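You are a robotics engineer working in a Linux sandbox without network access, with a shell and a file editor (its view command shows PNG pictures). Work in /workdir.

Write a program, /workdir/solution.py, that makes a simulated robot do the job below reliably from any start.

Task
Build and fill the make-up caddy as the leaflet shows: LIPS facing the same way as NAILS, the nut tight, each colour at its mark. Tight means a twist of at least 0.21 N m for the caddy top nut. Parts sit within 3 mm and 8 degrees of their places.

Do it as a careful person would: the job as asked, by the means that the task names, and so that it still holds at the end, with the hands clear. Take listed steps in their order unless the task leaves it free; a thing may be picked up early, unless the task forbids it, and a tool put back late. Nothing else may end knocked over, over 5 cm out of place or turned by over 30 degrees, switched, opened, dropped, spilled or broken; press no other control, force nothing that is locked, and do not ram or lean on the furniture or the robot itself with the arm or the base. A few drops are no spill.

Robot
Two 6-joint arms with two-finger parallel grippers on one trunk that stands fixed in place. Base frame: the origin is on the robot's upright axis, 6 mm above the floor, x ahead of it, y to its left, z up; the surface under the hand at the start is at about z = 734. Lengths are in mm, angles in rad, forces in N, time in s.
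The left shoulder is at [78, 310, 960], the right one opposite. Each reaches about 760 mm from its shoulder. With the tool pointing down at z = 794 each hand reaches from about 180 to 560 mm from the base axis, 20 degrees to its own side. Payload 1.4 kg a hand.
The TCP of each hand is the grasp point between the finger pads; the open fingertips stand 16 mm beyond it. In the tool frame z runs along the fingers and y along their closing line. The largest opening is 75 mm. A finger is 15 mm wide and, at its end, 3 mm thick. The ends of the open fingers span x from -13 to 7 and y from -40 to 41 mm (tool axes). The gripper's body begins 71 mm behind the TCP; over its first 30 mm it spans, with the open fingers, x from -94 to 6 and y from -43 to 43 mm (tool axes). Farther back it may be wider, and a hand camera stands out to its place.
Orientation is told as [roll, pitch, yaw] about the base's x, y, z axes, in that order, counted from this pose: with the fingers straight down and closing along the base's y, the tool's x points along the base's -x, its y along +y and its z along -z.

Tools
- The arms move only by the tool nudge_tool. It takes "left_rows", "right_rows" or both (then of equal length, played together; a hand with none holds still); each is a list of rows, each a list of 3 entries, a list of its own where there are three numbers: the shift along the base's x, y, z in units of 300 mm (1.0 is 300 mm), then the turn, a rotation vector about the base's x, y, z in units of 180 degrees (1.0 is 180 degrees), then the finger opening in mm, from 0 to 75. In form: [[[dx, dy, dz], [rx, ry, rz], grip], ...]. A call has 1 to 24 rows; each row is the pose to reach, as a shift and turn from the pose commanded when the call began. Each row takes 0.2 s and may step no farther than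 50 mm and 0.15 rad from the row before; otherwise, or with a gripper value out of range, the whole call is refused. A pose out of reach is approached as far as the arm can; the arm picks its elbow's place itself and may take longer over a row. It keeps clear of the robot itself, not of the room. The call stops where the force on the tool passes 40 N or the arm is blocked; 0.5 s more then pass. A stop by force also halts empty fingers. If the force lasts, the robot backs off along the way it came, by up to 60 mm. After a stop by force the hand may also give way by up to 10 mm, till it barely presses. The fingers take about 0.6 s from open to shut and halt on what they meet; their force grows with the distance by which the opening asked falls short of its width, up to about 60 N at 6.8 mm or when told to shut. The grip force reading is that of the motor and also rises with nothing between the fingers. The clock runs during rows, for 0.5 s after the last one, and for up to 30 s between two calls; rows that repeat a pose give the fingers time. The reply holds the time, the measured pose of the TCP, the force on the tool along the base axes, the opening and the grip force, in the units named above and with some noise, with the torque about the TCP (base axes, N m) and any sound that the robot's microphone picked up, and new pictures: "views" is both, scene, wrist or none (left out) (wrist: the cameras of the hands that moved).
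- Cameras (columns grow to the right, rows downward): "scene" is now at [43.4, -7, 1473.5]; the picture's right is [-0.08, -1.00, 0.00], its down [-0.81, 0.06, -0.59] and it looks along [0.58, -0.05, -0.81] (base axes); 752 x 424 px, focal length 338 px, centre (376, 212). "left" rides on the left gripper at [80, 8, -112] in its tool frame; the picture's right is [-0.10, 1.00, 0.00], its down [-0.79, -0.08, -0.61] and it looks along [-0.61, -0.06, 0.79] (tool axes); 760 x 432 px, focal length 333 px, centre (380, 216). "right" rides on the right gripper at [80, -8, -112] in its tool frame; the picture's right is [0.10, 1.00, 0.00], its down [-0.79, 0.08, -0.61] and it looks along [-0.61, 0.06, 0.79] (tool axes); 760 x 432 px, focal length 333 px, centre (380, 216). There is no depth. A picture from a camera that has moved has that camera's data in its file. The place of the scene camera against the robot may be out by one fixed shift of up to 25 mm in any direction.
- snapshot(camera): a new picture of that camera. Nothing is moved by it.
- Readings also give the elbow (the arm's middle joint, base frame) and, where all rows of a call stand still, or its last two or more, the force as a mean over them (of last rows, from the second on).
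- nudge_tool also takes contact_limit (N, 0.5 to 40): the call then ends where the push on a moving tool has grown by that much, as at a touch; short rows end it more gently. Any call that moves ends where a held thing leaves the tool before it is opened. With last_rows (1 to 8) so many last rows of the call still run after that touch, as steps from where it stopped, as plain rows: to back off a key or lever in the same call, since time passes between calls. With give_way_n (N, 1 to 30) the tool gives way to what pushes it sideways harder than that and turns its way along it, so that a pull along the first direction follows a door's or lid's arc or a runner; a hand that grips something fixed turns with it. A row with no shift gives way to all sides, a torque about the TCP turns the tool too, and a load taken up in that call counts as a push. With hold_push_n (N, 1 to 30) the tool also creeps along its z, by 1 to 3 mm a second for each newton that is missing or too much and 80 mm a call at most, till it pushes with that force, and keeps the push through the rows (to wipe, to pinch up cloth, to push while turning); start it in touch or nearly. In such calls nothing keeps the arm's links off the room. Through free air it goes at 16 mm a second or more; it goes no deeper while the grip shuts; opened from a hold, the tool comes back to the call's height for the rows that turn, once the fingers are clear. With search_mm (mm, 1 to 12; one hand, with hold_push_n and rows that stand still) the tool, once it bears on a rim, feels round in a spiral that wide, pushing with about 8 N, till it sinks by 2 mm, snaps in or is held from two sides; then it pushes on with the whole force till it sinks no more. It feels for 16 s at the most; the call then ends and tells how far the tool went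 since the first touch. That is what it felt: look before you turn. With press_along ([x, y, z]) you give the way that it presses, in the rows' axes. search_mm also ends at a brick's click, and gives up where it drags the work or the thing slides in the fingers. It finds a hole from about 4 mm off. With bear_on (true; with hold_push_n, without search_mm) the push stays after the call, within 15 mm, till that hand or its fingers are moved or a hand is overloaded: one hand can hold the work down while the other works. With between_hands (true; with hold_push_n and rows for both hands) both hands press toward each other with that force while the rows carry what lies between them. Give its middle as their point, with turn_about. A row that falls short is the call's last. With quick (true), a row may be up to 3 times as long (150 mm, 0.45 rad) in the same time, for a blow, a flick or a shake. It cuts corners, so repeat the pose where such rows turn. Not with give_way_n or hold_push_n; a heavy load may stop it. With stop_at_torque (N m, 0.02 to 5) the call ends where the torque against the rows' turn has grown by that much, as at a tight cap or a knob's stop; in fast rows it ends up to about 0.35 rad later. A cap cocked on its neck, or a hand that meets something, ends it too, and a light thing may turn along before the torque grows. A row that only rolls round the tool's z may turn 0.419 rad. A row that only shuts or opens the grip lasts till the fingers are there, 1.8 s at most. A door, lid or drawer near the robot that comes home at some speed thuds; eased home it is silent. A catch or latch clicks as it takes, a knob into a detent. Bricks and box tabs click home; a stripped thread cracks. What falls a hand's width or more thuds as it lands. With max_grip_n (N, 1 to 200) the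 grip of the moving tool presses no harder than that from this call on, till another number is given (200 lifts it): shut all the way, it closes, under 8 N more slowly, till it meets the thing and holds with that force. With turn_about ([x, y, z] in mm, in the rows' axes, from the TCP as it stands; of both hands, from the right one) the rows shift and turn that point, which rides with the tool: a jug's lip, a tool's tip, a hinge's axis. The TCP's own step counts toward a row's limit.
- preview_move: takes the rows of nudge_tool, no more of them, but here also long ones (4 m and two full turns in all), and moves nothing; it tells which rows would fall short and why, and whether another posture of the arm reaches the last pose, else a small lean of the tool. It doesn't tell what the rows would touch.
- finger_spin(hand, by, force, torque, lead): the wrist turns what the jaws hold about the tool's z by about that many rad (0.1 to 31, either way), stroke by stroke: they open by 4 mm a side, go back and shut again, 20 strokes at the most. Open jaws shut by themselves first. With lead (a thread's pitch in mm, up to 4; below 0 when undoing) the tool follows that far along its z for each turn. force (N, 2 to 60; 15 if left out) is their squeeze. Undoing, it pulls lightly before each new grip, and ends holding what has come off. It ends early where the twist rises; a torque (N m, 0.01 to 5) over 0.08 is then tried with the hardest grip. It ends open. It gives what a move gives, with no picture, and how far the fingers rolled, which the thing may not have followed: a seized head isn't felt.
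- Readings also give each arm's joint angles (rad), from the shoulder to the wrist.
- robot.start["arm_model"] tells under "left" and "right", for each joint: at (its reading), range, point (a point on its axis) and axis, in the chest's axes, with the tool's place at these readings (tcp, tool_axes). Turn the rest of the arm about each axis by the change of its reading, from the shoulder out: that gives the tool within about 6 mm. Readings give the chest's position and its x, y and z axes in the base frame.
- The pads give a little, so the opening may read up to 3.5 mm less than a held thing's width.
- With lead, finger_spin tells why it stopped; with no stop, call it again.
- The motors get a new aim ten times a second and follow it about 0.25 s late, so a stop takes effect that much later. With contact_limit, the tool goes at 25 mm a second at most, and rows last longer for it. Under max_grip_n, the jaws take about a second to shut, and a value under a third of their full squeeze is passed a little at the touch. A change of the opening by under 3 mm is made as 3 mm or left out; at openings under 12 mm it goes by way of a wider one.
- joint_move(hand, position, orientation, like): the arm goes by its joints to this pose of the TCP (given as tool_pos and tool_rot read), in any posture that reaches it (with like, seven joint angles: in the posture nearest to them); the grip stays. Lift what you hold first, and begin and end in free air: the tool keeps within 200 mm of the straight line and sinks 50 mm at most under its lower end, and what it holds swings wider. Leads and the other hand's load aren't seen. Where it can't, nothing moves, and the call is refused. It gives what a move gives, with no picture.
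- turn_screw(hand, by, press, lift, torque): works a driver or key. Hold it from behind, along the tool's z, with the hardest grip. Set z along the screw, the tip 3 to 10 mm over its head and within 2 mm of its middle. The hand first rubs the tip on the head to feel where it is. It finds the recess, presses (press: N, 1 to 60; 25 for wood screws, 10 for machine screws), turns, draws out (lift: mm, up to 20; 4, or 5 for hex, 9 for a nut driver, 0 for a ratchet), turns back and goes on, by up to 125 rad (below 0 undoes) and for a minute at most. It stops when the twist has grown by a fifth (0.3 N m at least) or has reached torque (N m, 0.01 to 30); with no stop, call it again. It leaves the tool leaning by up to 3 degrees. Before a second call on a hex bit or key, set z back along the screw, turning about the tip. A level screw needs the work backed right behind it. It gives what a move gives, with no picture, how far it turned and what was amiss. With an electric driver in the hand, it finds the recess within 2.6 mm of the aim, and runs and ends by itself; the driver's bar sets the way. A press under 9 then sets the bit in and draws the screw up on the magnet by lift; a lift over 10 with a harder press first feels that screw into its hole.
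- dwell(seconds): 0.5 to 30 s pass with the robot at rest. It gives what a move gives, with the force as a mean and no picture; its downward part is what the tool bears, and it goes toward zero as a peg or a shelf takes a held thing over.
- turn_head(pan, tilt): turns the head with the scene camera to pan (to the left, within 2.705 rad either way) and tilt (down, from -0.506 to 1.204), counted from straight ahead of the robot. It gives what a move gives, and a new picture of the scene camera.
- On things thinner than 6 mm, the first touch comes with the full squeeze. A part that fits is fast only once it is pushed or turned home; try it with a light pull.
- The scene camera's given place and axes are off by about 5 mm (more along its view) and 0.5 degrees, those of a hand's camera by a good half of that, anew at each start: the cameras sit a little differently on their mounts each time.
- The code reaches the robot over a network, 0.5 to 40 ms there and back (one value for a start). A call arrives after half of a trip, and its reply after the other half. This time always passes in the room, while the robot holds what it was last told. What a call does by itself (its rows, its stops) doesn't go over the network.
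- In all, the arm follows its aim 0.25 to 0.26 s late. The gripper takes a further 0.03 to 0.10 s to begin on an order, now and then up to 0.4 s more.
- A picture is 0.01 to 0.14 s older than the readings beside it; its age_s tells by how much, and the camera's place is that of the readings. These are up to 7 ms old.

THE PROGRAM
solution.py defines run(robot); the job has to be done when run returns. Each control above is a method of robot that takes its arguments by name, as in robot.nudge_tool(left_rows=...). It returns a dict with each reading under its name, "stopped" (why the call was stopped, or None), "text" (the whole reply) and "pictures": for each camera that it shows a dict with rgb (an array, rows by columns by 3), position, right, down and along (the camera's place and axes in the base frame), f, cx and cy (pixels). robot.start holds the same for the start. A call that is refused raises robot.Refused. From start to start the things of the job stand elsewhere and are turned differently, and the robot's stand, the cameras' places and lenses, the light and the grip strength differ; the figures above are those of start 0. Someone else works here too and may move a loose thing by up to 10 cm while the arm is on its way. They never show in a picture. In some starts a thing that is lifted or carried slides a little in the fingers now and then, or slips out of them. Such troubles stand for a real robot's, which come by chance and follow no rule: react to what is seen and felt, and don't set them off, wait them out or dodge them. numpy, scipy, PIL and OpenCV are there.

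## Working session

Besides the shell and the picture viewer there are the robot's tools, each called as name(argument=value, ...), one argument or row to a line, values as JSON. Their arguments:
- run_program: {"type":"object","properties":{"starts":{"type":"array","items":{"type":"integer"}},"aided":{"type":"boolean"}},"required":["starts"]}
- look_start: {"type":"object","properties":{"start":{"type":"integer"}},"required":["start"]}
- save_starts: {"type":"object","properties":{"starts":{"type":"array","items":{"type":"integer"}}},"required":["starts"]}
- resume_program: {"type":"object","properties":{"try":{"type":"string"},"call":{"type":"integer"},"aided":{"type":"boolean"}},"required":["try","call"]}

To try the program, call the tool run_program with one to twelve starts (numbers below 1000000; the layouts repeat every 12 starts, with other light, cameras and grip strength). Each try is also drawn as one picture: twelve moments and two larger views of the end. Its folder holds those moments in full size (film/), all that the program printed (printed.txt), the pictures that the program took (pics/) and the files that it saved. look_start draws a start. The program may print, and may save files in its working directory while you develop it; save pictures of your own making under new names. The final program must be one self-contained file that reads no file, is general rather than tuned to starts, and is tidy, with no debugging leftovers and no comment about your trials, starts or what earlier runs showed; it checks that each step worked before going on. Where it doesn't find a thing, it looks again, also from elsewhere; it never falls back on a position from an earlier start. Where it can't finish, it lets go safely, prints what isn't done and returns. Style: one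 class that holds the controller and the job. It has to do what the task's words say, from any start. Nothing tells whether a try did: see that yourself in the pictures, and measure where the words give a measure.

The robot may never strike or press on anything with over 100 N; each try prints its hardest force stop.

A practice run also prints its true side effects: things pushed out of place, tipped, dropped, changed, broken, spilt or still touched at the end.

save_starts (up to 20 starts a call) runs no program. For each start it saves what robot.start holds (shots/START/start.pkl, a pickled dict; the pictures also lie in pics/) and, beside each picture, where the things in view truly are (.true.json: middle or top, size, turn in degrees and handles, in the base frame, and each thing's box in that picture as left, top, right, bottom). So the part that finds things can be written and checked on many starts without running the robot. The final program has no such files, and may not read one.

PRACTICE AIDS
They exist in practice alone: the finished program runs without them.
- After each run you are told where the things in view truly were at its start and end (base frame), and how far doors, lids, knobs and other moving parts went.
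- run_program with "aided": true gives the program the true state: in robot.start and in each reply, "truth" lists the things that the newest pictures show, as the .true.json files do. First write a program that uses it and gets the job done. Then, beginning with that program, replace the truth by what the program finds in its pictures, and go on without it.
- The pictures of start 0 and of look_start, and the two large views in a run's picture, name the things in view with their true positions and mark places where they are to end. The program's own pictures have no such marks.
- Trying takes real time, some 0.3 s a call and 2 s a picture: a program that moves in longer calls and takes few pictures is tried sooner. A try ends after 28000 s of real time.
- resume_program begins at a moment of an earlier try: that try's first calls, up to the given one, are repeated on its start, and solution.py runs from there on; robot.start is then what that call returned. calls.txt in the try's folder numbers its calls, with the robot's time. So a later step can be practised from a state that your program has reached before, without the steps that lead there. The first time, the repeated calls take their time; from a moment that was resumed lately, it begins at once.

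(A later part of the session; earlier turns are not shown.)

```bash
cd /workdir && cat dev/src/p5.py dev/src/p6.py dev/src/p7.py
```

```text
    # ------------------------------------------------------------ finding

    def survey_table(self):
        """Raises the hands out of the scene camera's view, and finds the base and the trays with it."""
        large = [self.base] + self.trays
        for thing in large:
            thing.area = np.array([500.0, 0, 740]), 700
        for arm in self.arms:
            self.play(arm, self.ramp(arm, arm.command, np.r_[-arm.side * arm.rest, RAISED], 45))
        for pan, tilt in ((0, 1.0), (-0.3, 0.95), (0.3, 0.95), (0, 0.8), (0, 1.15)):
            picture = self.robot.turn_head(pan=pan, tilt=tilt)["pictures"]["scene"]
            self.put(self.scene, None, camera_pose(picture), spread([12, 12, 14, 0.01, 0.01, 0.01]))
            view = self.picture()
            for thing in sorted(large, key=lambda thing: not thing.found):
                if not (thing.found and self.sees(view, thing)):
                    self.hunt(view, thing, 0.74)
            self.trays.sort(key=lambda tray: -self.place_of(tray)[Y])
            if all(thing.found for thing in large):
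                return
        raise RuntimeError("the base or a tray was not found")

    def search(self, arm, things):
        """Looks round the things' area, and then farther afield, till each was seen from two sides."""
        views = [(0, 0, 220, 0), (0, 0, 200, 45), (0, 0, 200, -45), (-70, 0, 170, 25), (-70, 0, 170, -25),
                 (70, 0, 170, 25), (70, 0, 170, -25), (0, 0, 170, 80), (0, 0, 170, -80), (0, 110, 220, 10),
                 (0, -110, 220, -10), (-140, 0, 220, 0), (0, 0, 260, 30), (0, 0, 260, -30)]
        self.engage(arm)
        if not arm.held:
            self.grip(arm, 75)
        for count, (x, y, distance, yaw) in enumerate(views):
            wanted = [thing for thing in things if not thing.found or thing.sightings < 2]
            if not wanted:
                break
            for thing in wanted:
                thing.area = thing.area[0], min(thing.area[1] + 25 * (count > 2), 330)
            point = np.r_[wanted[0].area[0][:2] + [x, y], self.place_of(self.table)[Z] + 40]
            if self.point_at(arm, point, distance, yaw * DEG):
                self.look(arm)
        return all(thing.found for thing in things)

    def calibrate_arm(self, arm):
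        """Learns an arm's errors from looking at the base from several sides."""
        middle = self.place_of(self.base) + BASE_TOP * UP
        self.engage(arm)
        self.point_at(arm, middle, 260)
        self.calibrate_camera(arm)
        good = 0
        for distance, yaw in ((260, 0), (210, 50), (210, -50), (300, 25), (300, -25), (350, 0)):
            if good < 3 and self.point_at(arm, middle, distance, yaw * DEG):
                good += self.sees(self.picture(arm), self.base)
        if not good:
            raise RuntimeError(f"the {arm.name} hand's camera does not find the base")

    def name_lipsticks(self):
        """Gives each lipstick the colour that suits it best beside the others."""
        tints = np.float32([[np.median(thing.tints or [np.ones(3)], axis=0) for thing in self.lipsticks]])
        seen, typical = cv2.cvtColor(tints, cv2.COLOR_RGB2HSV)[0][:, None], np.array(list(LIPSTICK_TINTS.values()))
        cost = (np.abs(wrap(seen[..., 0] - typical[:, 0], 360)) / 8 + np.abs(seen[..., 1] - typical[:, 1]) / 0.12
                + np.abs(np.log(seen[..., 2] / typical[:, 2])) / 0.35)
        for thing, column in zip(self.lipsticks, linear_sum_assignment(cost)[1]):
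            thing.colour = list(LIPSTICK_TINTS)[column]
            thing.name = f"{thing.colour} lipstick"

    def survey(self):
        self.survey_table()
        loads = [self.dividers + [self.tier, self.nut], self.lipsticks + self.varnishes]
        for arm, tray in zip(self.arms, self.trays):
            self.fences.append(fences(self.pose(tray), arm.side))
            arm.rest = arm.side * max(arm.side * arm.rest, arm.side * self.heading(arm, self.place_of(tray)))
        for arm, tray, things in list(zip(self.arms, self.trays, loads))[::-1]:
            self.calibrate_arm(arm)
            for thing in things:
                thing.area = self.place_of(tray), 200 if thing is self.tier else 160
            if not self.search(arm, things):
                raise RuntimeError("not found: " + ", ".join(thing.name for thing in things if not thing.found))
            self.put(tray, self.table, self.on_table(self.pose(tray)), spread(np.zeros(6)))
        self.name_lipsticks()

    # ------------------------------------------------------------ planning

    def effort(self, arm, pose, boxes, opening):
        """What speaks against a tool pose: joints near their ends, and little room round the hand."""
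        q = None if pose is None else self.solve(arm, pose)
        if q is None:
            return math.inf
        room = box_distance(boxes, pose, hand_balls(arm.side, round(opening)), 14)
        strain = np.maximum(0, 1 - np.minimum(q - JOINT_RANGE[0], JOINT_RANGE[1] - q) / 0.4)
        return 3 * strain @ strain + ((14 - room) / 6) ** 2 if room > 1.5 else math.inf

    def grasp_pose(self, arm, thing, exact, margin=0.1):
        """The tool's pose nearest to the exact one of a grasp, and the lean between them."""
        pose = self.leaned(arm, exact, margin=margin, most=9 if thing.kind in ("divider", "tier") else 0)
        return pose, 0.0 if pose is None else norm(to_twist(inverse(exact) @ pose)[3:])

    def picks(self, thing, at=None, gone=()):
        """The ways to pick a thing up where it is (or at a pose), as (cost, arm, grasp), the best first."""
        boxes, at, ways = self.obstacles(without=[thing, *gone]), self.pose(thing) if at is None else at, []
        own = gather_boxes([(IDENTITY, thing.shape.boxes)])
        for arm in self.arms:
            if norm(at[:2, 3] - arm.shoulder.pose[:2, 3]) < 730:
                body = hand_balls(arm.side, 50)
                for grasp in grasps(thing.kind):
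                    pose, lean = self.grasp_pose(arm, thing, at @ grasp.pose)
                    cost = grasp.cost + lean / (2 * DEG) + self.effort(arm, pose, boxes, grasp.opening)
                    if cost < math.inf and box_distance(own, grasp.pose, body[body[:, 3] > 0]) > 5:
                        ways.append((cost, arm, grasp))
        return sorted(ways, key=lambda way: way[0])

    def plan(self, picks, goals, boxes, entering=None):
        """The cheapest pick that can also be set down at one of the goals, or led into it as a kind of part."""
        best = Record(cost=math.inf)
        for cost, arm, grasp in picks:
            if cost >= best.cost:
                break
            for number, goal in enumerate(goals):
                total = cost + self.effort(arm, goal @ grasp.pose, boxes, grasp.width + 8)
                if total < best.cost and entering:
                    total += self.corners(arm, entering, goal, grasp.pose, grasp.width, boxes)[0][0]
                if total < best.cost and self.solve(arm, shift(z=35) @ goal @ grasp.pose, 0.1) is not None:
                    best = Record(cost=total, arm=arm, grasp=grasp, goal=number)
        return best

    def corners(self, arm, kind, goal, hold, width, boxes):
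        """The corners of a seat that a part can be led into, as (cost, signs), the handiest first."""
        depth, ways = ENTRIES[kind][0], [(20.0, (0, 0))]
        for signs in product((1, -1), repeat=2) if any(ENTRIES[kind][1]) else [(0, 0)]:
            cost = sum(self.effort(arm, goal @ entry_pose(kind, signs, height, back, 1) @ hold, boxes, width)
                       for height, back in ((depth - 6, 0), (depth + 32, 1)))
            ways.append((cost / 4 + 6 * (kind == "divider" and signs[X] < 0), signs))
        ways = sorted(way for way in ways if way[0] < math.inf)
        return ways[:-1] or ways

    def list_steps(self):
        """The leaflet's steps. Seats are the equally good poses of a part on its holder."""
        def step(thing, holder, seat):
            seats = [seat @ turn(Z, 2 * math.pi * k / thing.shape.turns) for k in range(thing.shape.turns)]
            return Record(thing=thing, holder=holder, seats=[seat] if thing is self.tier else seats, done=False)

        named = {thing.name: thing for thing in self.things}
        self.dividers.sort(key=lambda thing: self.place_of(thing)[X])
        return ([step(thing, self.base, turn(Z, k * QUARTER) @ shift(50, 0, SLOT_FLOOR))
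                 for k, thing in zip((0, 2, 1, 3), self.dividers)]
                + [step(named[colour + " varnish"], self.base, shift(*at, VARNISH_FLOOR))
                   for colour, at in VARNISH_POCKETS.items()]
                + [step(self.tier, self.base, shift(z=TIER_SEAT)), step(self.nut, self.base, shift(z=NUT_SEAT))]
                + [step(named[colour + " lipstick"], self.tier, shift(*at, LIPSTICK_FLOOR))
                   for colour, at in LIPSTICK_POCKETS.items()])

    def work_route(self):
        """The base's route to a place near both shoulders with room to turn, or None if it is well placed."""
        boxes = self.obstacles(without=self.riders(self.base))
        disc = np.c_[level(ring(141, corners=48), 12), np.zeros(48)]
        left, right = (arm.shoulder.pose[:2, 3] for arm in self.arms)

        def cost(place, margin=11.0):
            room = box_distance(boxes, self.pose(self.table) @ shift(*place), disc)
            return (max(norm(place - left) + 40, norm(place - right)) + 1.2 * max(0, 345 - place[X])
                    + 2 * max(0, 300 - place[X]) + 100 * max(0.0, margin - room))

        here = self.place_of(self.base)[:2]
        for place in sorted(np.array(list(product(range(270, 500, 10), range(-300, 301, 10)))), key=cost):
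            if cost(here, 2.0) < cost(place) + 35:
                break
            route = self.drag_route(place)
            if route is not None:
                return route
        return None

    def best_turn(self, steps):
        """The turn of the base that suits these steps best, the first above all."""
        now, riders, options = self.pose(self.base), self.riders(self.base), []
        parts = [step.thing for step in steps]
        picks = [self.picks(thing, gone=parts[:k]) for k, thing in enumerate(parts)]
        for angle in np.arange(-180, 180, 15) * DEG:
            pose = now @ turn(Z, angle)
            groups = [(pose @ self.relative(self.base, thing), thing.shape.boxes) for thing in riders]
            moved, costs = list(riders), []
            for step, ways in zip(steps, picks):
                holder = pose @ shift(z=TIER_SEAT if step.holder is self.tier else 0)
                moved.append(step.thing)
                boxes = self.obstacles(without=moved, extra=groups)
                costs.append(min(self.plan(ways, [holder @ seat for seat in step.seats], boxes, step.thing.kind).cost, 25))
                groups.append((holder @ step.seats[0], step.thing.shape.boxes))
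            options.append((sum(costs) + 100 * (costs[0] > AWKWARD) + 0.7 * abs(angle), angle, costs, [w[0][0] if w else 99 for w in picks]))
        self.dbg = min(options, key=lambda option: option[0])
        return min(options, key=lambda option: option[0])[1]

    # ------------------------------------------------------------ fine moves

    def commands_for(self, arm, poses):
        commands = [None if pose is None else self.solve(arm, pose, 0.0) for pose in poses]
        if any(q is None for q in commands):
            raise RuntimeError("a place is out of reach")
        return commands

    def push(self, arm, point, force):
        """What must be added to the command for the tool to bear on a point with a force."""
        wrench = adjoint(arm.shoulder.pose).T @ np.r_[force, np.cross(point, force)]
        return wrench @ arm_jacobian(arm.side, self.true_joints(arm)) / 1000 / JOINT_STIFFNESS

    def glide(self, arm, poses, step=6.0):
        """Moves slowly through poses, leading each joint by its friction."""
        path = [arm.q + arm.droop]
        for q in self.commands_for(arm, poses):
            path += self.ramp(arm, path[-1], q, step)
        lead = JOINT_FRICTION * np.tanh((path[-1] - path[0]) / 0.005)
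        commands = self.ramp(arm, arm.command, path[1] + lead, 20) + [q + lead for q in path[2:] + path[-1:] * 2]
        return self.play(arm, commands + path[-1:])

    def shake(self, arm, command, strength=2.2, rows=16):
        """Comes to rest on a command with a fading shake, which frees the joints of their friction."""
        swings = [strength * (1 - i / rows) * (-1) ** (i // 2) for i in range(rows + 1)]
        commands = [command + swing * TREMBLE for swing in swings]
        return self.play(arm, self.ramp(arm, arm.command, commands[0], 25) + commands[1:])

    def settle(self, arm, pose, tolerance, tries=2):
        """Brings the tool to a nearby pose as exactly as the readings tell."""
        for _ in range(tries):
            miss = to_twist(inverse(pose) @ self.pose(arm.tool))
            if norm(miss * [1, 1, 0.6, 60, 60, 60]) < tolerance:
                return
            self.shake(arm, *self.commands_for(arm, [pose]))
            arm.droop = np.clip(0.3 * arm.droop + 0.7 * (arm.command - arm.q), -0.05, 0.05)

    def work(self, arm, point, stages):
        """Goes through stages (tool pose, force on point, rows), trembling to keep the joints free."""
        path = [arm.command]
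        for pose, force, rows in stages:
            goal = self.commands_for(arm, [pose])[0] + self.push(arm, point, force)
            goal = np.clip(goal, JOINT_RANGE[0] + 0.012, JOINT_RANGE[1] - 0.012)
            path += list(np.linspace(path[-1], goal, 1 + max(rows, len(self.ramp(arm, path[-1], goal, 20))))[1:])
        return self.play(arm, [q + (-1) ** (i // 2) * TREMBLE for i, q in enumerate(path[1:-1])] + path[-1:])

    def column(self, arm, pose, heights):
        """Poses straight over a pose, leaned where the reach requires it."""
        return [self.leaned(arm, shift(z=height) @ pose, margin=0.03) for height in heights]

    def rise(self, arm, height):
        return self.glide(arm, self.column(arm, self.pose(arm.tool), np.linspace(0, height, 6)[1:]), 9)

    def relax(self, arm):
        """Commands the arm to where it is, so that it bears on nothing."""
        self.play(arm, self.ramp(arm, arm.command, arm.q, 8))

    # ------------------------------------------------------------ taking and letting go

    def top_of(self, thing):
        return apply(self.pose(thing), thing.shape.coarse.points)[:, Z].max()

    def headroom(self, arm, pose, thing):
        """How far the tool must rise from a pose for the fingers to be over a thing."""
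        return self.top_of(thing) + 14 - apply(pose, hand_balls(arm.side, 40)[:48, :3])[:, Z].min()

    def nearest_arm(self, point):
        return min(self.arms, key=lambda arm: norm(point - arm.shoulder.pose[:3, 3]))

    def has_moved(self, thing, before, limit):
        points = thing.shape.coarse.points if thing is not self.nut else thing.shape.centre[None]
        return not thing.found or norm(apply(self.pose(thing), points) - apply(before, points), axis=1).max() > limit

    def take(self, arm, thing, grasp):
        """Goes over a thing, looks again, lowers the hand and grips. Tells whether it is held."""
        self.engage(arm)
        self.grip(arm, grasp.opening)
        before, (pose, _) = self.pose(thing), self.grasp_pose(arm, thing, self.pose(thing) @ grasp.pose, 0.08)
        height = self.headroom(arm, pose, thing)
        if not self.travel(arm, *self.column(arm, pose, [height + 10])):
            return False
        for heights, tolerance in (([height], 2.0), (np.linspace(height, 0, 6)[1:], 2.5)):
            self.look(arm)
            pose, _ = self.grasp_pose(arm, thing, self.pose(thing) @ grasp.pose, 0.0)
            if pose is None or self.has_moved(thing, before, 10):
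                return False
            poses = self.column(arm, pose, heights)
            self.glide(arm, poses)
            self.settle(arm, poses[-1], tolerance, 2 if heights[-1] else 4)
        self.look(arm)
        if self.has_moved(thing, before, 12):
            self.rise(arm, height)
            return False
        self.clasp(arm, thing, grasp)
        if not self.holds(arm):
            self.release(arm, self.table, before, grasp.opening, 5)
        return arm.held is thing

    def clasp(self, arm, thing, grasp):
        """Shuts the fingers on a thing, which centres it between them."""
        arm.held, arm.grasp = thing, grasp
        self.rehang(thing, arm.tool)
        self.grip(arm, 0)
        thing.pose = shift(y=-(thing.pose @ grasp.pose)[Y, 3]) @ thing.pose
        self.loosen(thing, spread([0.7, 0.5, 0.7, 0.02, 0.015, 0.02], grasp.pose))

    @staticmethod
    def holds(arm):
        return abs(arm.gap - arm.grasp.width + 1) < 3.2

    def release(self, arm, holder, pose, opening, doubt):
        """Lets go of the held thing, which is then near pose on holder, and lifts the hand clear."""
        thing = arm.held
        self.relax(arm)
        self.unclasp(arm, holder, pose, opening, doubt)
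        arm.droop = np.zeros(6)
        self.rise(arm, self.headroom(arm, self.pose(arm.tool), thing))

    def unclasp(self, arm, holder, pose, opening, doubt):
        thing, arm.held = arm.held, None
        self.grip(arm, opening)
        rise, lean = (0.5, 0.003) if holder is self.table else (2.0, 0.02)
        self.put(thing, holder, pose, spread([doubt, doubt, rise, lean, lean, 0.02 + 2 * doubt / thing.shape.size]))
        thing.area = pose[:3, 3], 170

    # ------------------------------------------------------------ the base

    def drag_route(self, place):
        """Places along which the base can slide to place past the trays, or None."""
        pose = self.pose(self.base)
        boxes = self.obstacles(without=self.riders(self.base))
        rim = shape_balls(self.base.shape)[self.base.shape.coarse.points[:, Z] < 3] + [0, 0, 10, 0]
        start, routes = pose[:2, 3], []
        for via in [start + (place - start) / 2] + [start + r * way for r in (50, 100, 150) for way in ring(1, corners=24)]:
            route = np.vstack([np.linspace(a, b, 2 + int(norm(b - a) / 22))[1:] for a, b in ((start, via), (via, place))])
            room = [box_distance(boxes, shift(*point - start) @ pose, rim, 12) for point in route]
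            if min(room) > min(5.0, box_distance(boxes, pose, rim) - 1):
                routes.append((norm(via - start) + norm(place - via) + sum((12 - r) ** 2 for r in room), route))
        return min(routes, key=lambda route: route[0])[1] if routes else None

    def slide_base(self, poses):
        """Slides the base by its post through poses. Tells whether it could be taken for that."""
        riders = self.riders(self.base)
        way = self.plan(self.picks(self.base), poses[-1:], self.obstacles(without=riders))
        if way.cost == math.inf or not self.take(way.arm, self.base, way.grasp):
            return False
        arm, lead = way.arm, np.zeros(3)
        hold = inverse(poses[0]) @ self.pose(arm.tool)
        for goal in poses[1:] + poses[-1:]:
            aim = self.leaned(arm, shift(*lead[:2]) @ goal @ turn(Z, lead[2]) @ hold, margin=0.0, most=3)
            if aim is None or not self.play(arm, self.ramp(arm, arm.command, self.solve(arm, aim, 0.0), 7)):
                break
            now = self.pose(arm.tool) @ inverse(hold)
            lead += 0.7 * np.r_[goal[:2, 3] - now[:2, 3], wrap(yaw_of(goal) - yaw_of(now))]
            lead = np.clip(lead, [-18, -18, -0.12], [18, 18, 0.12])
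        post = self.pose(arm.tool) @ inverse(hold) @ shift(z=hold[Z, 3])
        self.release(arm, self.table, self.on_table(post), 45, 5)
        self.point_at(arm, self.place_of(self.base), 190)
        self.look(arm)
        return True

    def bring_base(self):
        """Slides the base within reach of both hands and turns it to suit the work. Tells whether it moved."""
        before = self.pose(self.base)
        for _ in range(8):
            self.locate(self.base)
            pose = self.pose(self.base)
            route = self.work_route()
            if route is not None:
                self.slide_base([pose] + [shift(*point - pose[:2, 3]) @ pose for point in route])
                continue
            angle = self.best_turn([step for step in self.steps if not step.done])
            if abs(angle) < 5 * DEG:
                break
            angle /= math.ceil(abs(angle) / (100 * DEG))
            self.slide_base([pose @ turn(Z, part) for part in np.linspace(0, angle, 2 + int(abs(angle) / 0.25))])
        return self.has_moved(self.base, before, 10)

    def locate(self, thing):
        if not thing.found and not self.search(self.nearest_arm(thing.area[0]), [thing]):
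            raise RuntimeError(f"the {thing.name} was not found again")


    # ------------------------------------------------------------ putting parts in

    def offset(self, step):
        """The twist from the nearest of a step's seats to its part."""
        pose = self.relative(step.holder, step.thing)
        return min((to_twist(inverse(seat) @ pose) for seat in step.seats), key=lambda twist: norm(twist[3:]))

    def is_near(self, step, aside, above):
        offset = self.offset(step)
        return norm(offset[:2]) < aside and -4 < offset[Z] < above and norm(offset[3:5]) < 7 * DEG

    def entry(self, step, seat, *where):
        """The tool's pose that has the held part in an entry pose."""
        return self.pose(step.holder) @ seat @ entry_pose(step.thing.kind, *where) @ inverse(step.thing.pose)

    def watch(self, arm, both=False):
        """Looks at the held part and at the base."""
        if not self.holds(arm):
            raise RuntimeError("it slipped out of the fingers")
        self.loosen(arm.held, spread([0.2, 0.1, 0.2, 0.004, 0.008, 0.004], arm.grasp.pose))
        self.loosen(self.base, spread([0.3, 0.3, 0, 0, 0, 0.003]))
        for each in [arm, self.other(arm)][:1 + both]:
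            self.look(each)

    def hover(self, arm, step, seat, signs, tolerance):
        """Brings the held part just over the mouth of its seat. Tells whether it got there."""
        self.locate(self.base)
        self.engage(arm)
        depth, before = ENTRIES[step.thing.kind][0], self.pose(self.base)
        arrived = self.travel(arm, self.leaned(arm, self.entry(step, seat, signs, depth + 32, 0, 1), margin=0.03))
        self.watch(arm, both=True)
        if not arrived or self.has_moved(self.base, before, 12):
            return False
        self.glide(arm, [self.entry(step, seat, signs, depth + 6, 1, 1)])
        for _ in range(3):
            self.settle(arm, self.entry(step, seat, signs, depth + 5, 1, 1), tolerance)
            self.watch(arm)
            aim = self.entry(step, seat, signs, depth + 5, 1, 1) @ step.thing.pose
            if norm(self.place_of(step.thing)[:2] - aim[:2, 3]) < tolerance:
                break
        return self.base.found

    def press_home(self, arm, step, seat, force):
        """Presses the held part down into its seat, rocking it all round."""
        pose, point = self.entry(step, seat, (0, 0), 0), self.place_of(step.thing)
        stages = [(pose, np.r_[way, -force], 4) for way in ring(1.5, corners=4)]
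        self.work(arm, point, stages + [(pose, -force * UP, 4), (pose, -2 * UP, 4)])

    def insert(self, arm, step, seat):
        """Leads a corner of the held part into its seat, rights it, presses it home and lets go if it sits."""
        depth, corner, _, _, nudge = ENTRIES[step.thing.kind]
        for attempt in range(6):
            corners = self.corners(arm, step.thing.kind, self.pose(step.holder) @ seat, inverse(step.thing.pose),
                                   arm.gap, self.obstacles())
            signs = np.array(corners[attempt % len(corners)][1])
            if not self.hover(arm, step, seat, signs, 1.5):
                continue
            axes = self.pose(step.holder) @ seat
            aside = axes[:3, :2] @ (signs * nudge)
            stages = [((depth - 3, 1, 1), -1.2 * UP, 10), ((depth - 4, 0, 1), aside - 1.5 * UP, 14),
                      ((depth - 6, 0, 0), aside - 2 * UP, 14), ((0, 0, 0), -3 * UP, 10)]
            self.work(arm, apply(axes, np.r_[signs * corner, depth]),
                      [(self.entry(step, seat, signs, *place), force, rows) for place, force, rows in stages])
            for force, aside, above in ((6, 2.5, 2.2), (14, 3.5, 5.5)):
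                if self.is_near(step, 5, depth - 3):
                    self.press_home(arm, step, seat, force)
                self.watch(arm)
                if self.is_near(step, aside, above):
                    self.release(arm, step.holder, self.pose(step.holder) @ seat, arm.grasp.width + 10, 0.4)
                    return True
                if not self.is_near(step, 4, depth - 3):
                    break
            self.relax(arm)
            self.rise(arm, depth + 15 - self.offset(step)[Z])
        return False
```

```bash
cd /workdir && cat dev/src/p8.py dev/src/p9.py dev/src/wrap.py dev/rp.py dev/t8.py; cat /tmp/e.py
```

```text
    # ------------------------------------------------------------ the nut

    def orbit(self, arm, pose):
        """Commands that carry a tool pose clockwise round the post, as far as the wrist allows."""
        post = self.pose(self.base)
        middle = self.heading(arm, post[:3, 3]) - yaw_of(pose @ DOWN)
        commands = [self.solve(arm, post @ turn(Z, middle + angle) @ inverse(post) @ pose, 0.1)
                    for angle in np.linspace(1.7, -1.7, 25)]
        runs = [list(run) for lacking, run in groupby(commands, lambda q: q is None) if not lacking]
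        if max(map(len, runs), default=0) < 5:
            raise RuntimeError("the post is out of reach")
        return np.array(max(runs, key=len))

    def start_nut(self, arm, step):
        """Sets the held nut on the stud. Tells whether it sank onto the thread."""
        for _ in range(6):
            first = self.tool_at(arm, self.orbit(arm, self.entry(step, step.seats[0], (0, 0), 15))[0])
            seat = shift(z=NUT_SEAT) @ turn(Z, yaw_of(inverse(self.pose(self.base)) @ first @ self.nut.pose))
            if not self.hover(arm, step, seat, (0, 0), 1.2):
                continue
            for sway in ([(0, 0)] * 3, ring(1, corners=6)):
                pose = self.entry(step, seat, (0, 0), 8)
                self.work(arm, self.place_of(self.nut), [(pose, np.r_[way, -1.5], 4) for way in [*sway, (0, 0)]])
                self.watch(arm)
                if self.is_near(step, 2.5, 10):
                    return True
            self.rise(arm, 15)
        return False

    def resists(self, arm):
        """Twists the nut with about 0.55 N m, leaning on it so that the base holds. Tells whether it stood."""
        pose, place = self.tool_at(arm, arm.q + arm.droop), self.place_of(self.nut)
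        goal, = self.commands_for(arm, [turn_about(place, -0.085 * UP) @ pose])
        self.play(arm, list(np.linspace(arm.command, goal + self.push(arm, place, -5 * UP), 6)[[1, 2, 3, 4, 5, 5]]))
        return self.holds(arm) and abs(arm.command[5] - arm.q[5]) > 0.056

    def stroke(self, arm, step, commands):
        """Turns the held nut along commands. Tells whether it came tight."""
        commands = commands + self.push(arm, self.place_of(self.nut), -2 * UP)
        while len(commands) > 1 and self.holds(arm):
            rows = self.ramp(arm, arm.command, commands[1], 44) + list(commands[2:])
            ran = self.play(arm, rows[:24], stop_at_torque=0.33)
            if self.holds(arm) and (not ran or self.offset(step)[Z] < 1.5) and self.resists(arm):
                return True
            commands = commands[len(commands) if ran else 1 + norm(commands - arm.q, axis=1).argmin():]
        return False

    def tighten(self, arm, step):
        """Turns the held nut down, stroke by stroke, and lets go. Tells whether it came tight."""
        upright = grasps("nut")[0]
        commands = self.orbit(arm, self.entry(step, step.seats[0], (0, 0), self.offset(step)[Z]))
        for strokes_left in range(40, -1, -1):
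            tight = self.stroke(arm, step, commands)
            on_post = self.pose(self.base) @ shift(z=NUT_SEAT + np.clip(self.offset(step)[Z], 0, 8))
            if tight or not strokes_left:
                self.release(arm, self.base, on_post, 46, 0.3)
                self.loosen(self.base, spread([3, 3, 0, 0, 0, 0.15]))
                return tight
            self.unclasp(arm, self.base, on_post, 46, 0.3)
            commands = self.orbit(arm, on_post @ upright.pose)
            back = commands[:1 + norm(commands - arm.q, axis=1).argmin():2][::-1]
            self.play(arm, self.ramp(arm, arm.command, back[0], 40) + list(back[1:]), quick=True)
            self.shake(arm, back[-1], 2.0, 8)
            self.look(arm)
            if not self.base.found:
                self.rise(arm, 40)
                return False
            commands = self.orbit(arm, self.pose(self.base) @ shift(z=self.nut.pose[Z, 3]) @ upright.pose)
            spin = turn(Z, yaw_of(self.relative(self.nut, arm.tool) @ DOWN))
            self.clasp(arm, self.nut, Record(pose=spin @ upright.pose, width=upright.width))
            if not self.holds(arm):
                raise RuntimeError("it came off the post")

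    # ------------------------------------------------------------ setbacks

    def free_spots(self, thing):
        """Upright poses for a thing on bare table, clear of the base's turning circle, the handiest first."""
        radius = norm(thing.shape.coarse.points[:, :2], axis=1).max() + 12
        boxes, table = self.obstacles(without=[thing]), self.pose(self.table)
        disc = np.c_[level(np.vstack([ring(radius), ring(radius / 2)]), 12), np.zeros(32)]
        spots = [table @ shift(x, y) for x, y in product(range(280, 561, 40), range(-360, 361, 40))]
        spots = [spot for spot in spots if box_distance(boxes, spot, disc) > 11
                 and norm(spot[:3, 3] - self.place_of(self.base)) > 150 + radius]
        spots.sort(key=lambda spot: 0.3 * norm(spot[:3, 3] - self.place_of(thing))
                   + min(abs(norm(spot[:2, 3] - arm.shoulder.pose[:2, 3]) - 380) for arm in self.arms))
        return [spot @ turn(Z, yaw * DEG) for spot in spots[:12] for yaw in range(0, 360, 20)]

    def set_down(self, arm, spots):
        """Stands the held thing on the first of the spots that the arm reaches with ease."""
        thing, boxes = arm.held, self.obstacles()
        costs = [self.effort(arm, spot @ inverse(thing.pose), boxes, arm.gap + 12) + 0.01 * k
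                 for k, spot in enumerate(spots)]
        if min(costs, default=math.inf) == math.inf:
            raise RuntimeError("there is no place to set it down")
        spot = spots[np.argmin(costs)]
        self.engage(arm)
        self.travel(arm, *self.column(arm, spot @ inverse(thing.pose), [25]))
        self.watch(arm)
        self.glide(arm, self.column(arm, spot @ inverse(thing.pose), [5]))
        self.work(arm, spot[:3, 3], [(*self.column(arm, spot @ inverse(thing.pose), [0]), -UP, 12)])
        self.watch(arm)
        spot = shift(*self.place_of(thing)[:2] - spot[:2, 3]) @ spot
        self.release(arm, self.table, spot, arm.grasp.width + 12, 2)
        self.look(arm)

    def lose(self, thing):
        """Notes that a thing has fallen somewhere near its last place."""
        thing.area = self.place_of(thing), 220
        thing.found, thing.known, thing.fallen = False, False, True
        self.put(thing, self.table, self.pose(thing), spread(np.zeros(6)))

    def free_hands(self):
        for arm in self.arms:
            if arm.held and self.holds(arm):
                self.set_down(arm, self.free_spots(arm.held))
            if arm.held:
                thing, arm.held = arm.held, None
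                self.lose(thing)

    def restage(self, step, picks):
        """Moves a part to where it can be taken in a way that suits its seat."""
        thing, boxes = step.thing, self.obstacles(without=[step.thing])
        goals = [self.pose(step.holder) @ seat for seat in step.seats]
        spots = self.free_spots(thing)
        for _ in range(40):
            way = self.plan(picks, spots, boxes)
            if way.cost == math.inf:
                break
            spot = spots.pop(way.goal)
            if self.plan(self.picks(thing, spot), goals, boxes, thing.kind).cost < AWKWARD:
                if self.take(way.arm, thing, way.grasp):
                    self.rise(way.arm, 30)
                    self.set_down(way.arm, [spot] + spots)
                return True
        return False

    # ------------------------------------------------------------ the job

    def sits(self, step):
        """Checks by eye that a part is in its seat; if it is not seen there at all, it counts as fallen."""
        thing, arm, seen = step.thing, next(arm for arm in self.arms if arm.busy), False
        for yaw in (None, 0, 60, -60):
            if yaw is None or self.point_at(arm, self.place_of(thing), 170, yaw * DEG):
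                self.loosen(thing, spread([1, 1, 2, 0.04, 0.04, 0.02]) * (yaw is not None))
                self.look(arm)
                self.locate(self.base)
                seen |= self.in_sight(thing)
                if self.in_sight(thing) and self.is_near(step, 2.5, 2.8):
                    return True
        if not seen:
            self.lose(thing)
        return False

    def attempt(self, step, last):
        """Tries a step once, or prepares it. Tells whether the step is done."""
        thing = step.thing
        self.free_hands()
        self.locate(self.base)
        self.locate(thing)
        picks = self.picks(thing)
        goals = [self.pose(step.holder) @ seat for seat in step.seats]
        way = self.plan(picks, goals, self.obstacles(without=[thing]), thing.kind)
        if way.cost > (1e9 if last else AWKWARD):
            handy = picks and picks[0][0] < AWKWARD and not thing.fallen
            if handy and self.bring_base() or self.restage(step, picks):
                return False
            if way.cost == math.inf:
                raise RuntimeError("it cannot be taken where it is")
        on_post = thing is self.nut and thing.parent is self.base
        if not self.take(way.arm, thing, way.grasp):
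            return False
        if not on_post:
            self.rise(way.arm, 30)
        if thing is self.nut:
            return (on_post or self.start_nut(way.arm, step)) and self.tighten(way.arm, step) and self.sits(step)
        return self.insert(way.arm, step, step.seats[way.goal]) and self.sits(step)

    def complete(self, step):
        for count in range(10):
            try:
                step.done = self.attempt(step, count > 4)
            except RuntimeError as trouble:
                print(f"Setback with the {step.thing.name}: {trouble}.")
            if step.done:
                return
        raise RuntimeError(f"the {step.thing.name} could not be put in")

    def run(self):
        try:
            self.survey()
            self.steps = self.list_steps()
            self.bring_base()
            for step in self.steps:
                self.complete(step)
            print("The caddy is built and filled.")
        except (RuntimeError, self.robot.Refused) as trouble:
            missing = ", ".join(step.thing.name for step in self.steps if not step.done)
            print(f"Stopped: {trouble}. Not done: {missing or 'all steps'}.")
        try:
            self.free_hands()
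            for arm in self.arms:
                if arm.busy:
                    self.park(arm)
        except (RuntimeError, self.robot.Refused) as trouble:
            print(f"The hands could not be cleared: {trouble}.")


def run(robot):
    CaddyBuilder(robot).run()


# ======== development wrapper
import pickle, time, traceback, copy
np.set_printoptions(precision=1, suppress=True, linewidth=200)
OUT = open('out.txt', 'w', buffering=1)
class Tap:
    def __init__(s, robot):
        s._r = robot; s.start = robot.start if len(robot.start.get('pictures') or ()) == 3 else pickle.load(open('/workdir/shots/0/start.pkl', 'rb')); s.Refused = robot.Refused; s.n = 0; s.log = []; s.t = 0; s.truth = robot.start.get('truth'); s.last = robot.start
    def __getattr__(s, name):
        def f(**k):
            s.n += 1
            r = getattr(s._r, name)(**k); s.t = r.get('t', s.t)
            if r.get('pictures'): s.truth = r.get('truth'); s.pic = list(r['pictures'].values())[0]
            else: s.last = r
            s.log.append((s.n, name, k, {a: b for a, b in r.items() if a not in ('pictures',)}))
            odd = {a: b for a, b in r.items() if b and not (a.startswith(('left_', 'right_', 'chest', 'head', 'stops so', 'stopped in')) or 'joints allow' in a or a in ('text', 't', 'pictures', 'truth'))}
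            if odd: print(f'!! {s.n} {name}', str(odd)[:300], file=OUT)
            return r
        return f
class Dev(CaddyBuilder):
    def __init__(s, robot):
        s.events = []; super().__init__(Tap(robot)); s.t0 = time.process_time()
    def state(s):
        sh = {id(t.shape): t.kind for t in s.things}
        return copy.deepcopy({k: v for k, v in s.__dict__.items() if k not in ('robot', 'events')}, sh)
    def say(s, *a):
        print(f'[{s.robot.n} t{s.robot.t:.0f}]', *a, file=OUT)
    def picture(s, arm=None):
        v = super().picture(arm); v.n = s.robot.n
        s.events.append(('pic', v.n, v.camera.name, {k: x for k, x in s.robot.pic.items() if k != 'rgb'}, s.state(), s.robot.truth))
        return v
    def measure(s, view, frame, shape, colour, blockers, start=None):
        e = s.relative(view.camera, frame); f = super().measure(view, frame, shape, colour, blockers, start)
        l = outline(view, shape, f.pose if f else e, blockers)
        s.events.append(('fit', view.n, frame.name, f and f.quality, l.pixels.astype(np.float32)))
        if f:
            d = to_twist(inverse(e @ shift(*shape.centre)) @ f.pose @ shift(*shape.centre))
            s.say(f'  . {view.camera.name[0]} {frame.name:16s} q{f.quality:.2f} e{f.edges:.2f} p{f.paint:.2f} sh{f.share:.2f} s{f.surprise:.1f} d{norm(d[:3]):.1f} r{norm(d[3:]) / DEG:.1f}', '' if f.quality > GOOD_FIT else 'BAD')
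        return f
    def hunt(s, view, thing, *a, **k):
        thing.fit = None; r = super().hunt(view, thing, *a, **k); thing.fit and s.say('hunt', thing.name, r, thing.fit and round(thing.fit.quality, 2), s.show(thing) if r else ''); return r
    def err(s, arm, pose):
        P = s.pose(arm.tool); return f'{P[:3, 3] - pose[:3, 3]} {to_twist(P @ inverse(pose))[3:] / DEG}'
    def glide(s, arm, poses, *a, **k):
        r = super().glide(arm, poses, *a, **k); s.say('  glide', s.err(arm, poses[-1])); return r
    def shake(s, arm, command, *a, **k):
        P = s.tool_at(arm, command); r = super().shake(arm, command, *a, **k); s.say('  shake', s.err(arm, P), (arm.command - arm.q) * 1e3); return r
    def take(s, arm, thing, grasp):
        s.say('TAKE', thing.name, arm.name, s.show(thing), 'tilt', round(180 - tilt_of(grasp.pose) / DEG), grasp.pose[:3, 3]); r = super().take(arm, thing, grasp); s.say('TOOK', r, arm.gap, arm.q); return r
    def show(s, t):
        P = s.pose(t); return f'{P[:3, 3]} yaw {yaw_of(P) / DEG:.1f} tilt {tilt_of(P) / DEG:.1f}'
def run(robot):
    d = Dev(robot); w0 = time.strftime('%X')
    try: d.run()
    except Exception: print(traceback.format_exc())
    finally:
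        d.events.append(('end', d.robot.n, d.state())); d.say('cpu', round(time.process_time() - d.t0), w0, time.strftime('%X'))
        pickle.dump((d.events, d.robot.log), open('log.pkl', 'wb'))
def _off(s, st): e = s.offset(st); return f'{e[:3]} {e[3:] / DEG}'
def _wrap(name, after=None, before=None):
    def f(s, *a, **k):
        before and before(s, *a, **k); r = getattr(CaddyBuilder, name)(s, *a, **k); after and after(s, r, *a, **k); return r
    setattr(Dev, name, f)
def _cur(s): return next((x for x in getattr(s, 'steps', []) if not x.done), None)
_wrap('watch', lambda s, r, arm, both=False: s.say('WATCH', _off(s, _cur(s)), 'inhand', to_twist(arm.held.pose @ arm.grasp.pose) * [1, 1, 1, 57, 57, 57], arm.gap))
_wrap('work', lambda s, r, arm, *a: s.say('WORK', r, _off(s, _cur(s)), 'F', s.robot.last[arm.name + '_contact_force']))
_wrap('hover', None, lambda s, arm, st, seat, signs, tol: s.say('HOVER', st.thing.name, signs))
_wrap('insert', lambda s, r, arm, st, seat: s.say('INSERTED', st.thing.name, r))
def _allow(s, view, thing, upset):
    c = np.trace(s.covariance); CaddyBuilder.allow_for(s, view, thing, upset)
    if np.trace(s.covariance) > c: s.say('UPSET', thing.name)
Dev.allow_for = _allow
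def resume(s, run, n):
    ev = pickle.load(open(f'/workdir/runs/{run}/log.pkl', 'rb'))[0]; sh = {t.kind: t.shape for t in s.things}
    st = ev[-1][2] if n == ev[-1][1] else [e for e in ev if e[0] == 'pic' and e[1] == n][0][4]
    s.__dict__.update(st); s.robot.n = n; s.t0 = time.process_time()
    for t in s.things: t.shape = sh[t.kind]
    s.fences = [fences(s.pose(t), a.side) for a, t in zip(s.arms, s.trays)]
_wrap('sits', lambda s, r, st: s.say('SITS', st.thing.name, r, st.thing.fit and round(st.thing.fit.quality, 2), _off(s, st)))
_wrap('resists', lambda s, r, arm: s.say('RESISTS', r, s.robot.last[arm.name + '_ft_torque'], (arm.command - arm.q) * 1e3, arm.gap))
_wrap('stroke', lambda s, r, arm, st, c: s.say('STROKE', r, len(c), s.robot.last[arm.name + '_ft_torque'], round((arm.command - arm.q)[5] * 1e3), s.offset(st)[:3]))
_wrap('best_turn', lambda s, r, steps: s.say('TURN', round(r / DEG), s.show(s.base), np.array(s.dbg[2])))
_wrap('lose', None, lambda s, t: s.say('LOST', t.name, s.show(t)))
_wrap('restage', lambda s, r, *a: s.say('RESTAGED', r), lambda s, st, p: s.say('RESTAGE', st.thing.name, len(p)))
_wrap('set_down', None, lambda s, arm, sp: s.say('SETDOWN', arm.held.name))
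_wrap('survey', lambda s, r: s.say('SURVEYED'))
def _attempt(s, st, last):
    try: return CaddyBuilder.attempt(s, st, last)
    except Exception as e: s.say('SETBACK', st.thing.name, e, [f.name for f in traceback.extract_tb(e.__traceback__) if f.name != 'f'][2:]); raise
Dev.attempt = _attempt
"""offline replay helpers: from rp import *; d,view=restore('009_start0',21); view=advance(d,23)"""
import sys,glob,json,io,os;sys.path.insert(0,'/workdir/dev')
os.environ['OMP_NUM_THREADS']='1';os.environ['OPENBLAS_NUM_THREADS']='1'
os.system('cd /workdir; cat dev/src/p[0-9].py dev/src/wrap.py > /tmp/all%d.py'%os.getpid())
exec(compile(open('/tmp/all%d.py'%os.getpid()).read().replace("OUT = open('out.txt', 'w', buffering=1)","OUT = sys.stdout"),'/tmp/all%d.py'%os.getpid(),'exec'))
from mont import mont,picfile
SH=dict(base=base_shape(),tray=tray_shape(),divider=divider_shape(),tier=tier_shape(),nut=nut_shape(),lipstick=lipstick_shape(),varnish=varnish_shape())
@lru_cache(2)
def load(run): return pickle.load(open(f'/workdir/runs/{run}/log.pkl','rb'))
def pics(run): return {e[1]:e for e in load(run)[0] if e[0]=='pic'}
def mk(run,st,n,quiet):
    d=Dev.__new__(Dev);d.__dict__.update(copy.deepcopy(st));d.events=[];d.robot=Record(n=n,t=0,truth=None);d.runname=run
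    for t in d.things: t.shape=SH[t.kind]
    d.state=lambda:None
    if quiet: d.say=lambda *a:None
    return d
def getview(d,e):
    pic=dict(e[3],rgb=cv2.imread(picfile('/workdir/runs/'+d.runname,e[1]))[:,:,::-1]);d.robot.n=e[1];d.robot.pic=pic;d.robot.snapshot=lambda camera:{'pictures':{camera:pic}}
    return d.picture({'left':d.arms[0],'right':d.arms[1]}.get(e[2]))
def restore(run,n=None,quiet=False):
    if n is None: return mk(run,load(run)[0][-1][2],0,quiet)
    e=pics(run)[n];d=mk(run,e[4],n,quiet);return d,getview(d,e)
def advance(d,n):
    e=pics(d.runname)[n]
    for k,name,a,r in load(d.runname)[1]:
        if d.robot.n<k<n: d.read(r,d.arms["right_rows" in a])
    for a,b in zip(d.arms,e[4]['arms']): a.command=b.command;a.opening=b.opening
    return getview(d,e)
def truth(start):
    T={}
    for f in glob.glob(f'/workdir/shots/{start%12}/pics/*.true.json')+glob.glob(f'/workdir/runs/00[389]_start{start%12}/pics/*.true.json'):
        for t in json.load(open(f))['things']: T[t['name'],round(t['centre'][0]/8) if 'divider' in t['name'] else 0]=t
    return list(T.values())
def draw(d,view,things=None,k=2,crop=None,poses=()):
    im=cv2.resize(np.ascontiguousarray(d.robot.pic['rgb'][:,:,::-1]),None,fx=k,fy=k,interpolation=cv2.INTER_CUBIC)
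    for t,P in [(t,d.relative(view.camera,t)) for t in (d.things if things is None else things) if t.found]+list(poses):
        for p in outline(view,t.shape,P,d.blockers(view,t)).pixels: cv2.circle(im,tuple(int(x) for x in (p+.5)*k),1,(0,255,0),-1)
    if crop: im=im[crop[1]*k:crop[3]*k,crop[0]*k:crop[2]*k]
    return im
import sys; sys.path.insert(0,'/workdir/dev')
from rp import *
for k in map(int,sys.argv[1:]):
    run=f'017_start{24+k}'
    if k==11:
        d,v=restore(run,46,True);d.observe(v)
    else: d=restore(run,None,True)
    t0=time.time();steps=d.list_steps();r=d.work_route();P=d.pose(d.base)
    if r is not None: d.put(d.base,d.table,shift(*r[-1]-P[:2,3])@P,spread(np.zeros(6)))
    a=d.best_turn(steps);print(k,d.place_of(d.base)[:2],round(a/DEG),np.array(d.dbg[2]),np.array(d.dbg[3][8:10]),round(time.time()-t0),flush=True)
import sys; sys.path.insert(0,'/workdir/dev')
from ed import *
sub('p3','AWKWARD = 11.0  # the cost of a way of handling beyond which a better one is prepared','AWKWARD = 5.5  # how much dearer than the best pick a way of handling may be before a better one is prepared')
sub('p5','''                costs.append(min(self.plan(ways, [holder @ seat for seat in step.seats], boxes, step.thing.kind).cost, 25))
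''','''                way = self.plan(ways, [holder @ seat for seat in step.seats], boxes, step.thing.kind)
                costs.append(min(way.cost - ways[0][0], 9) if ways else 0)
''')
sub('p5','sum(costs) + 100 * (costs[0] > AWKWARD) + 0.7','sum(costs) + costs[0] + 100 * (costs[0] > AWKWARD) + 1.5')
sub('p9','''        if way.cost > (1e9 if last else AWKWARD):
            handy = picks and picks[0][0] < AWKWARD and not thing.fallen
            if handy and self.bring_base() or self.restage(step, picks):
                return False
            if way.cost == math.inf:
                raise RuntimeError("it cannot be taken where it is")
''','''        if not picks:
            raise RuntimeError("it cannot be taken where it is")
        if way.cost > picks[0][0] + AWKWARD and not last and not thing.fallen and self.bring_base():
            return False
        if way.cost > 3 * AWKWARD and self.restage(step, picks):
            return False
        if way.cost == math.inf:
            raise RuntimeError("no grip suits both its place and its seat")
''')
sub('p9','goals, boxes, thing.kind).cost < AWKWARD','goals, boxes, thing.kind).cost < 2 * AWKWARD')
```

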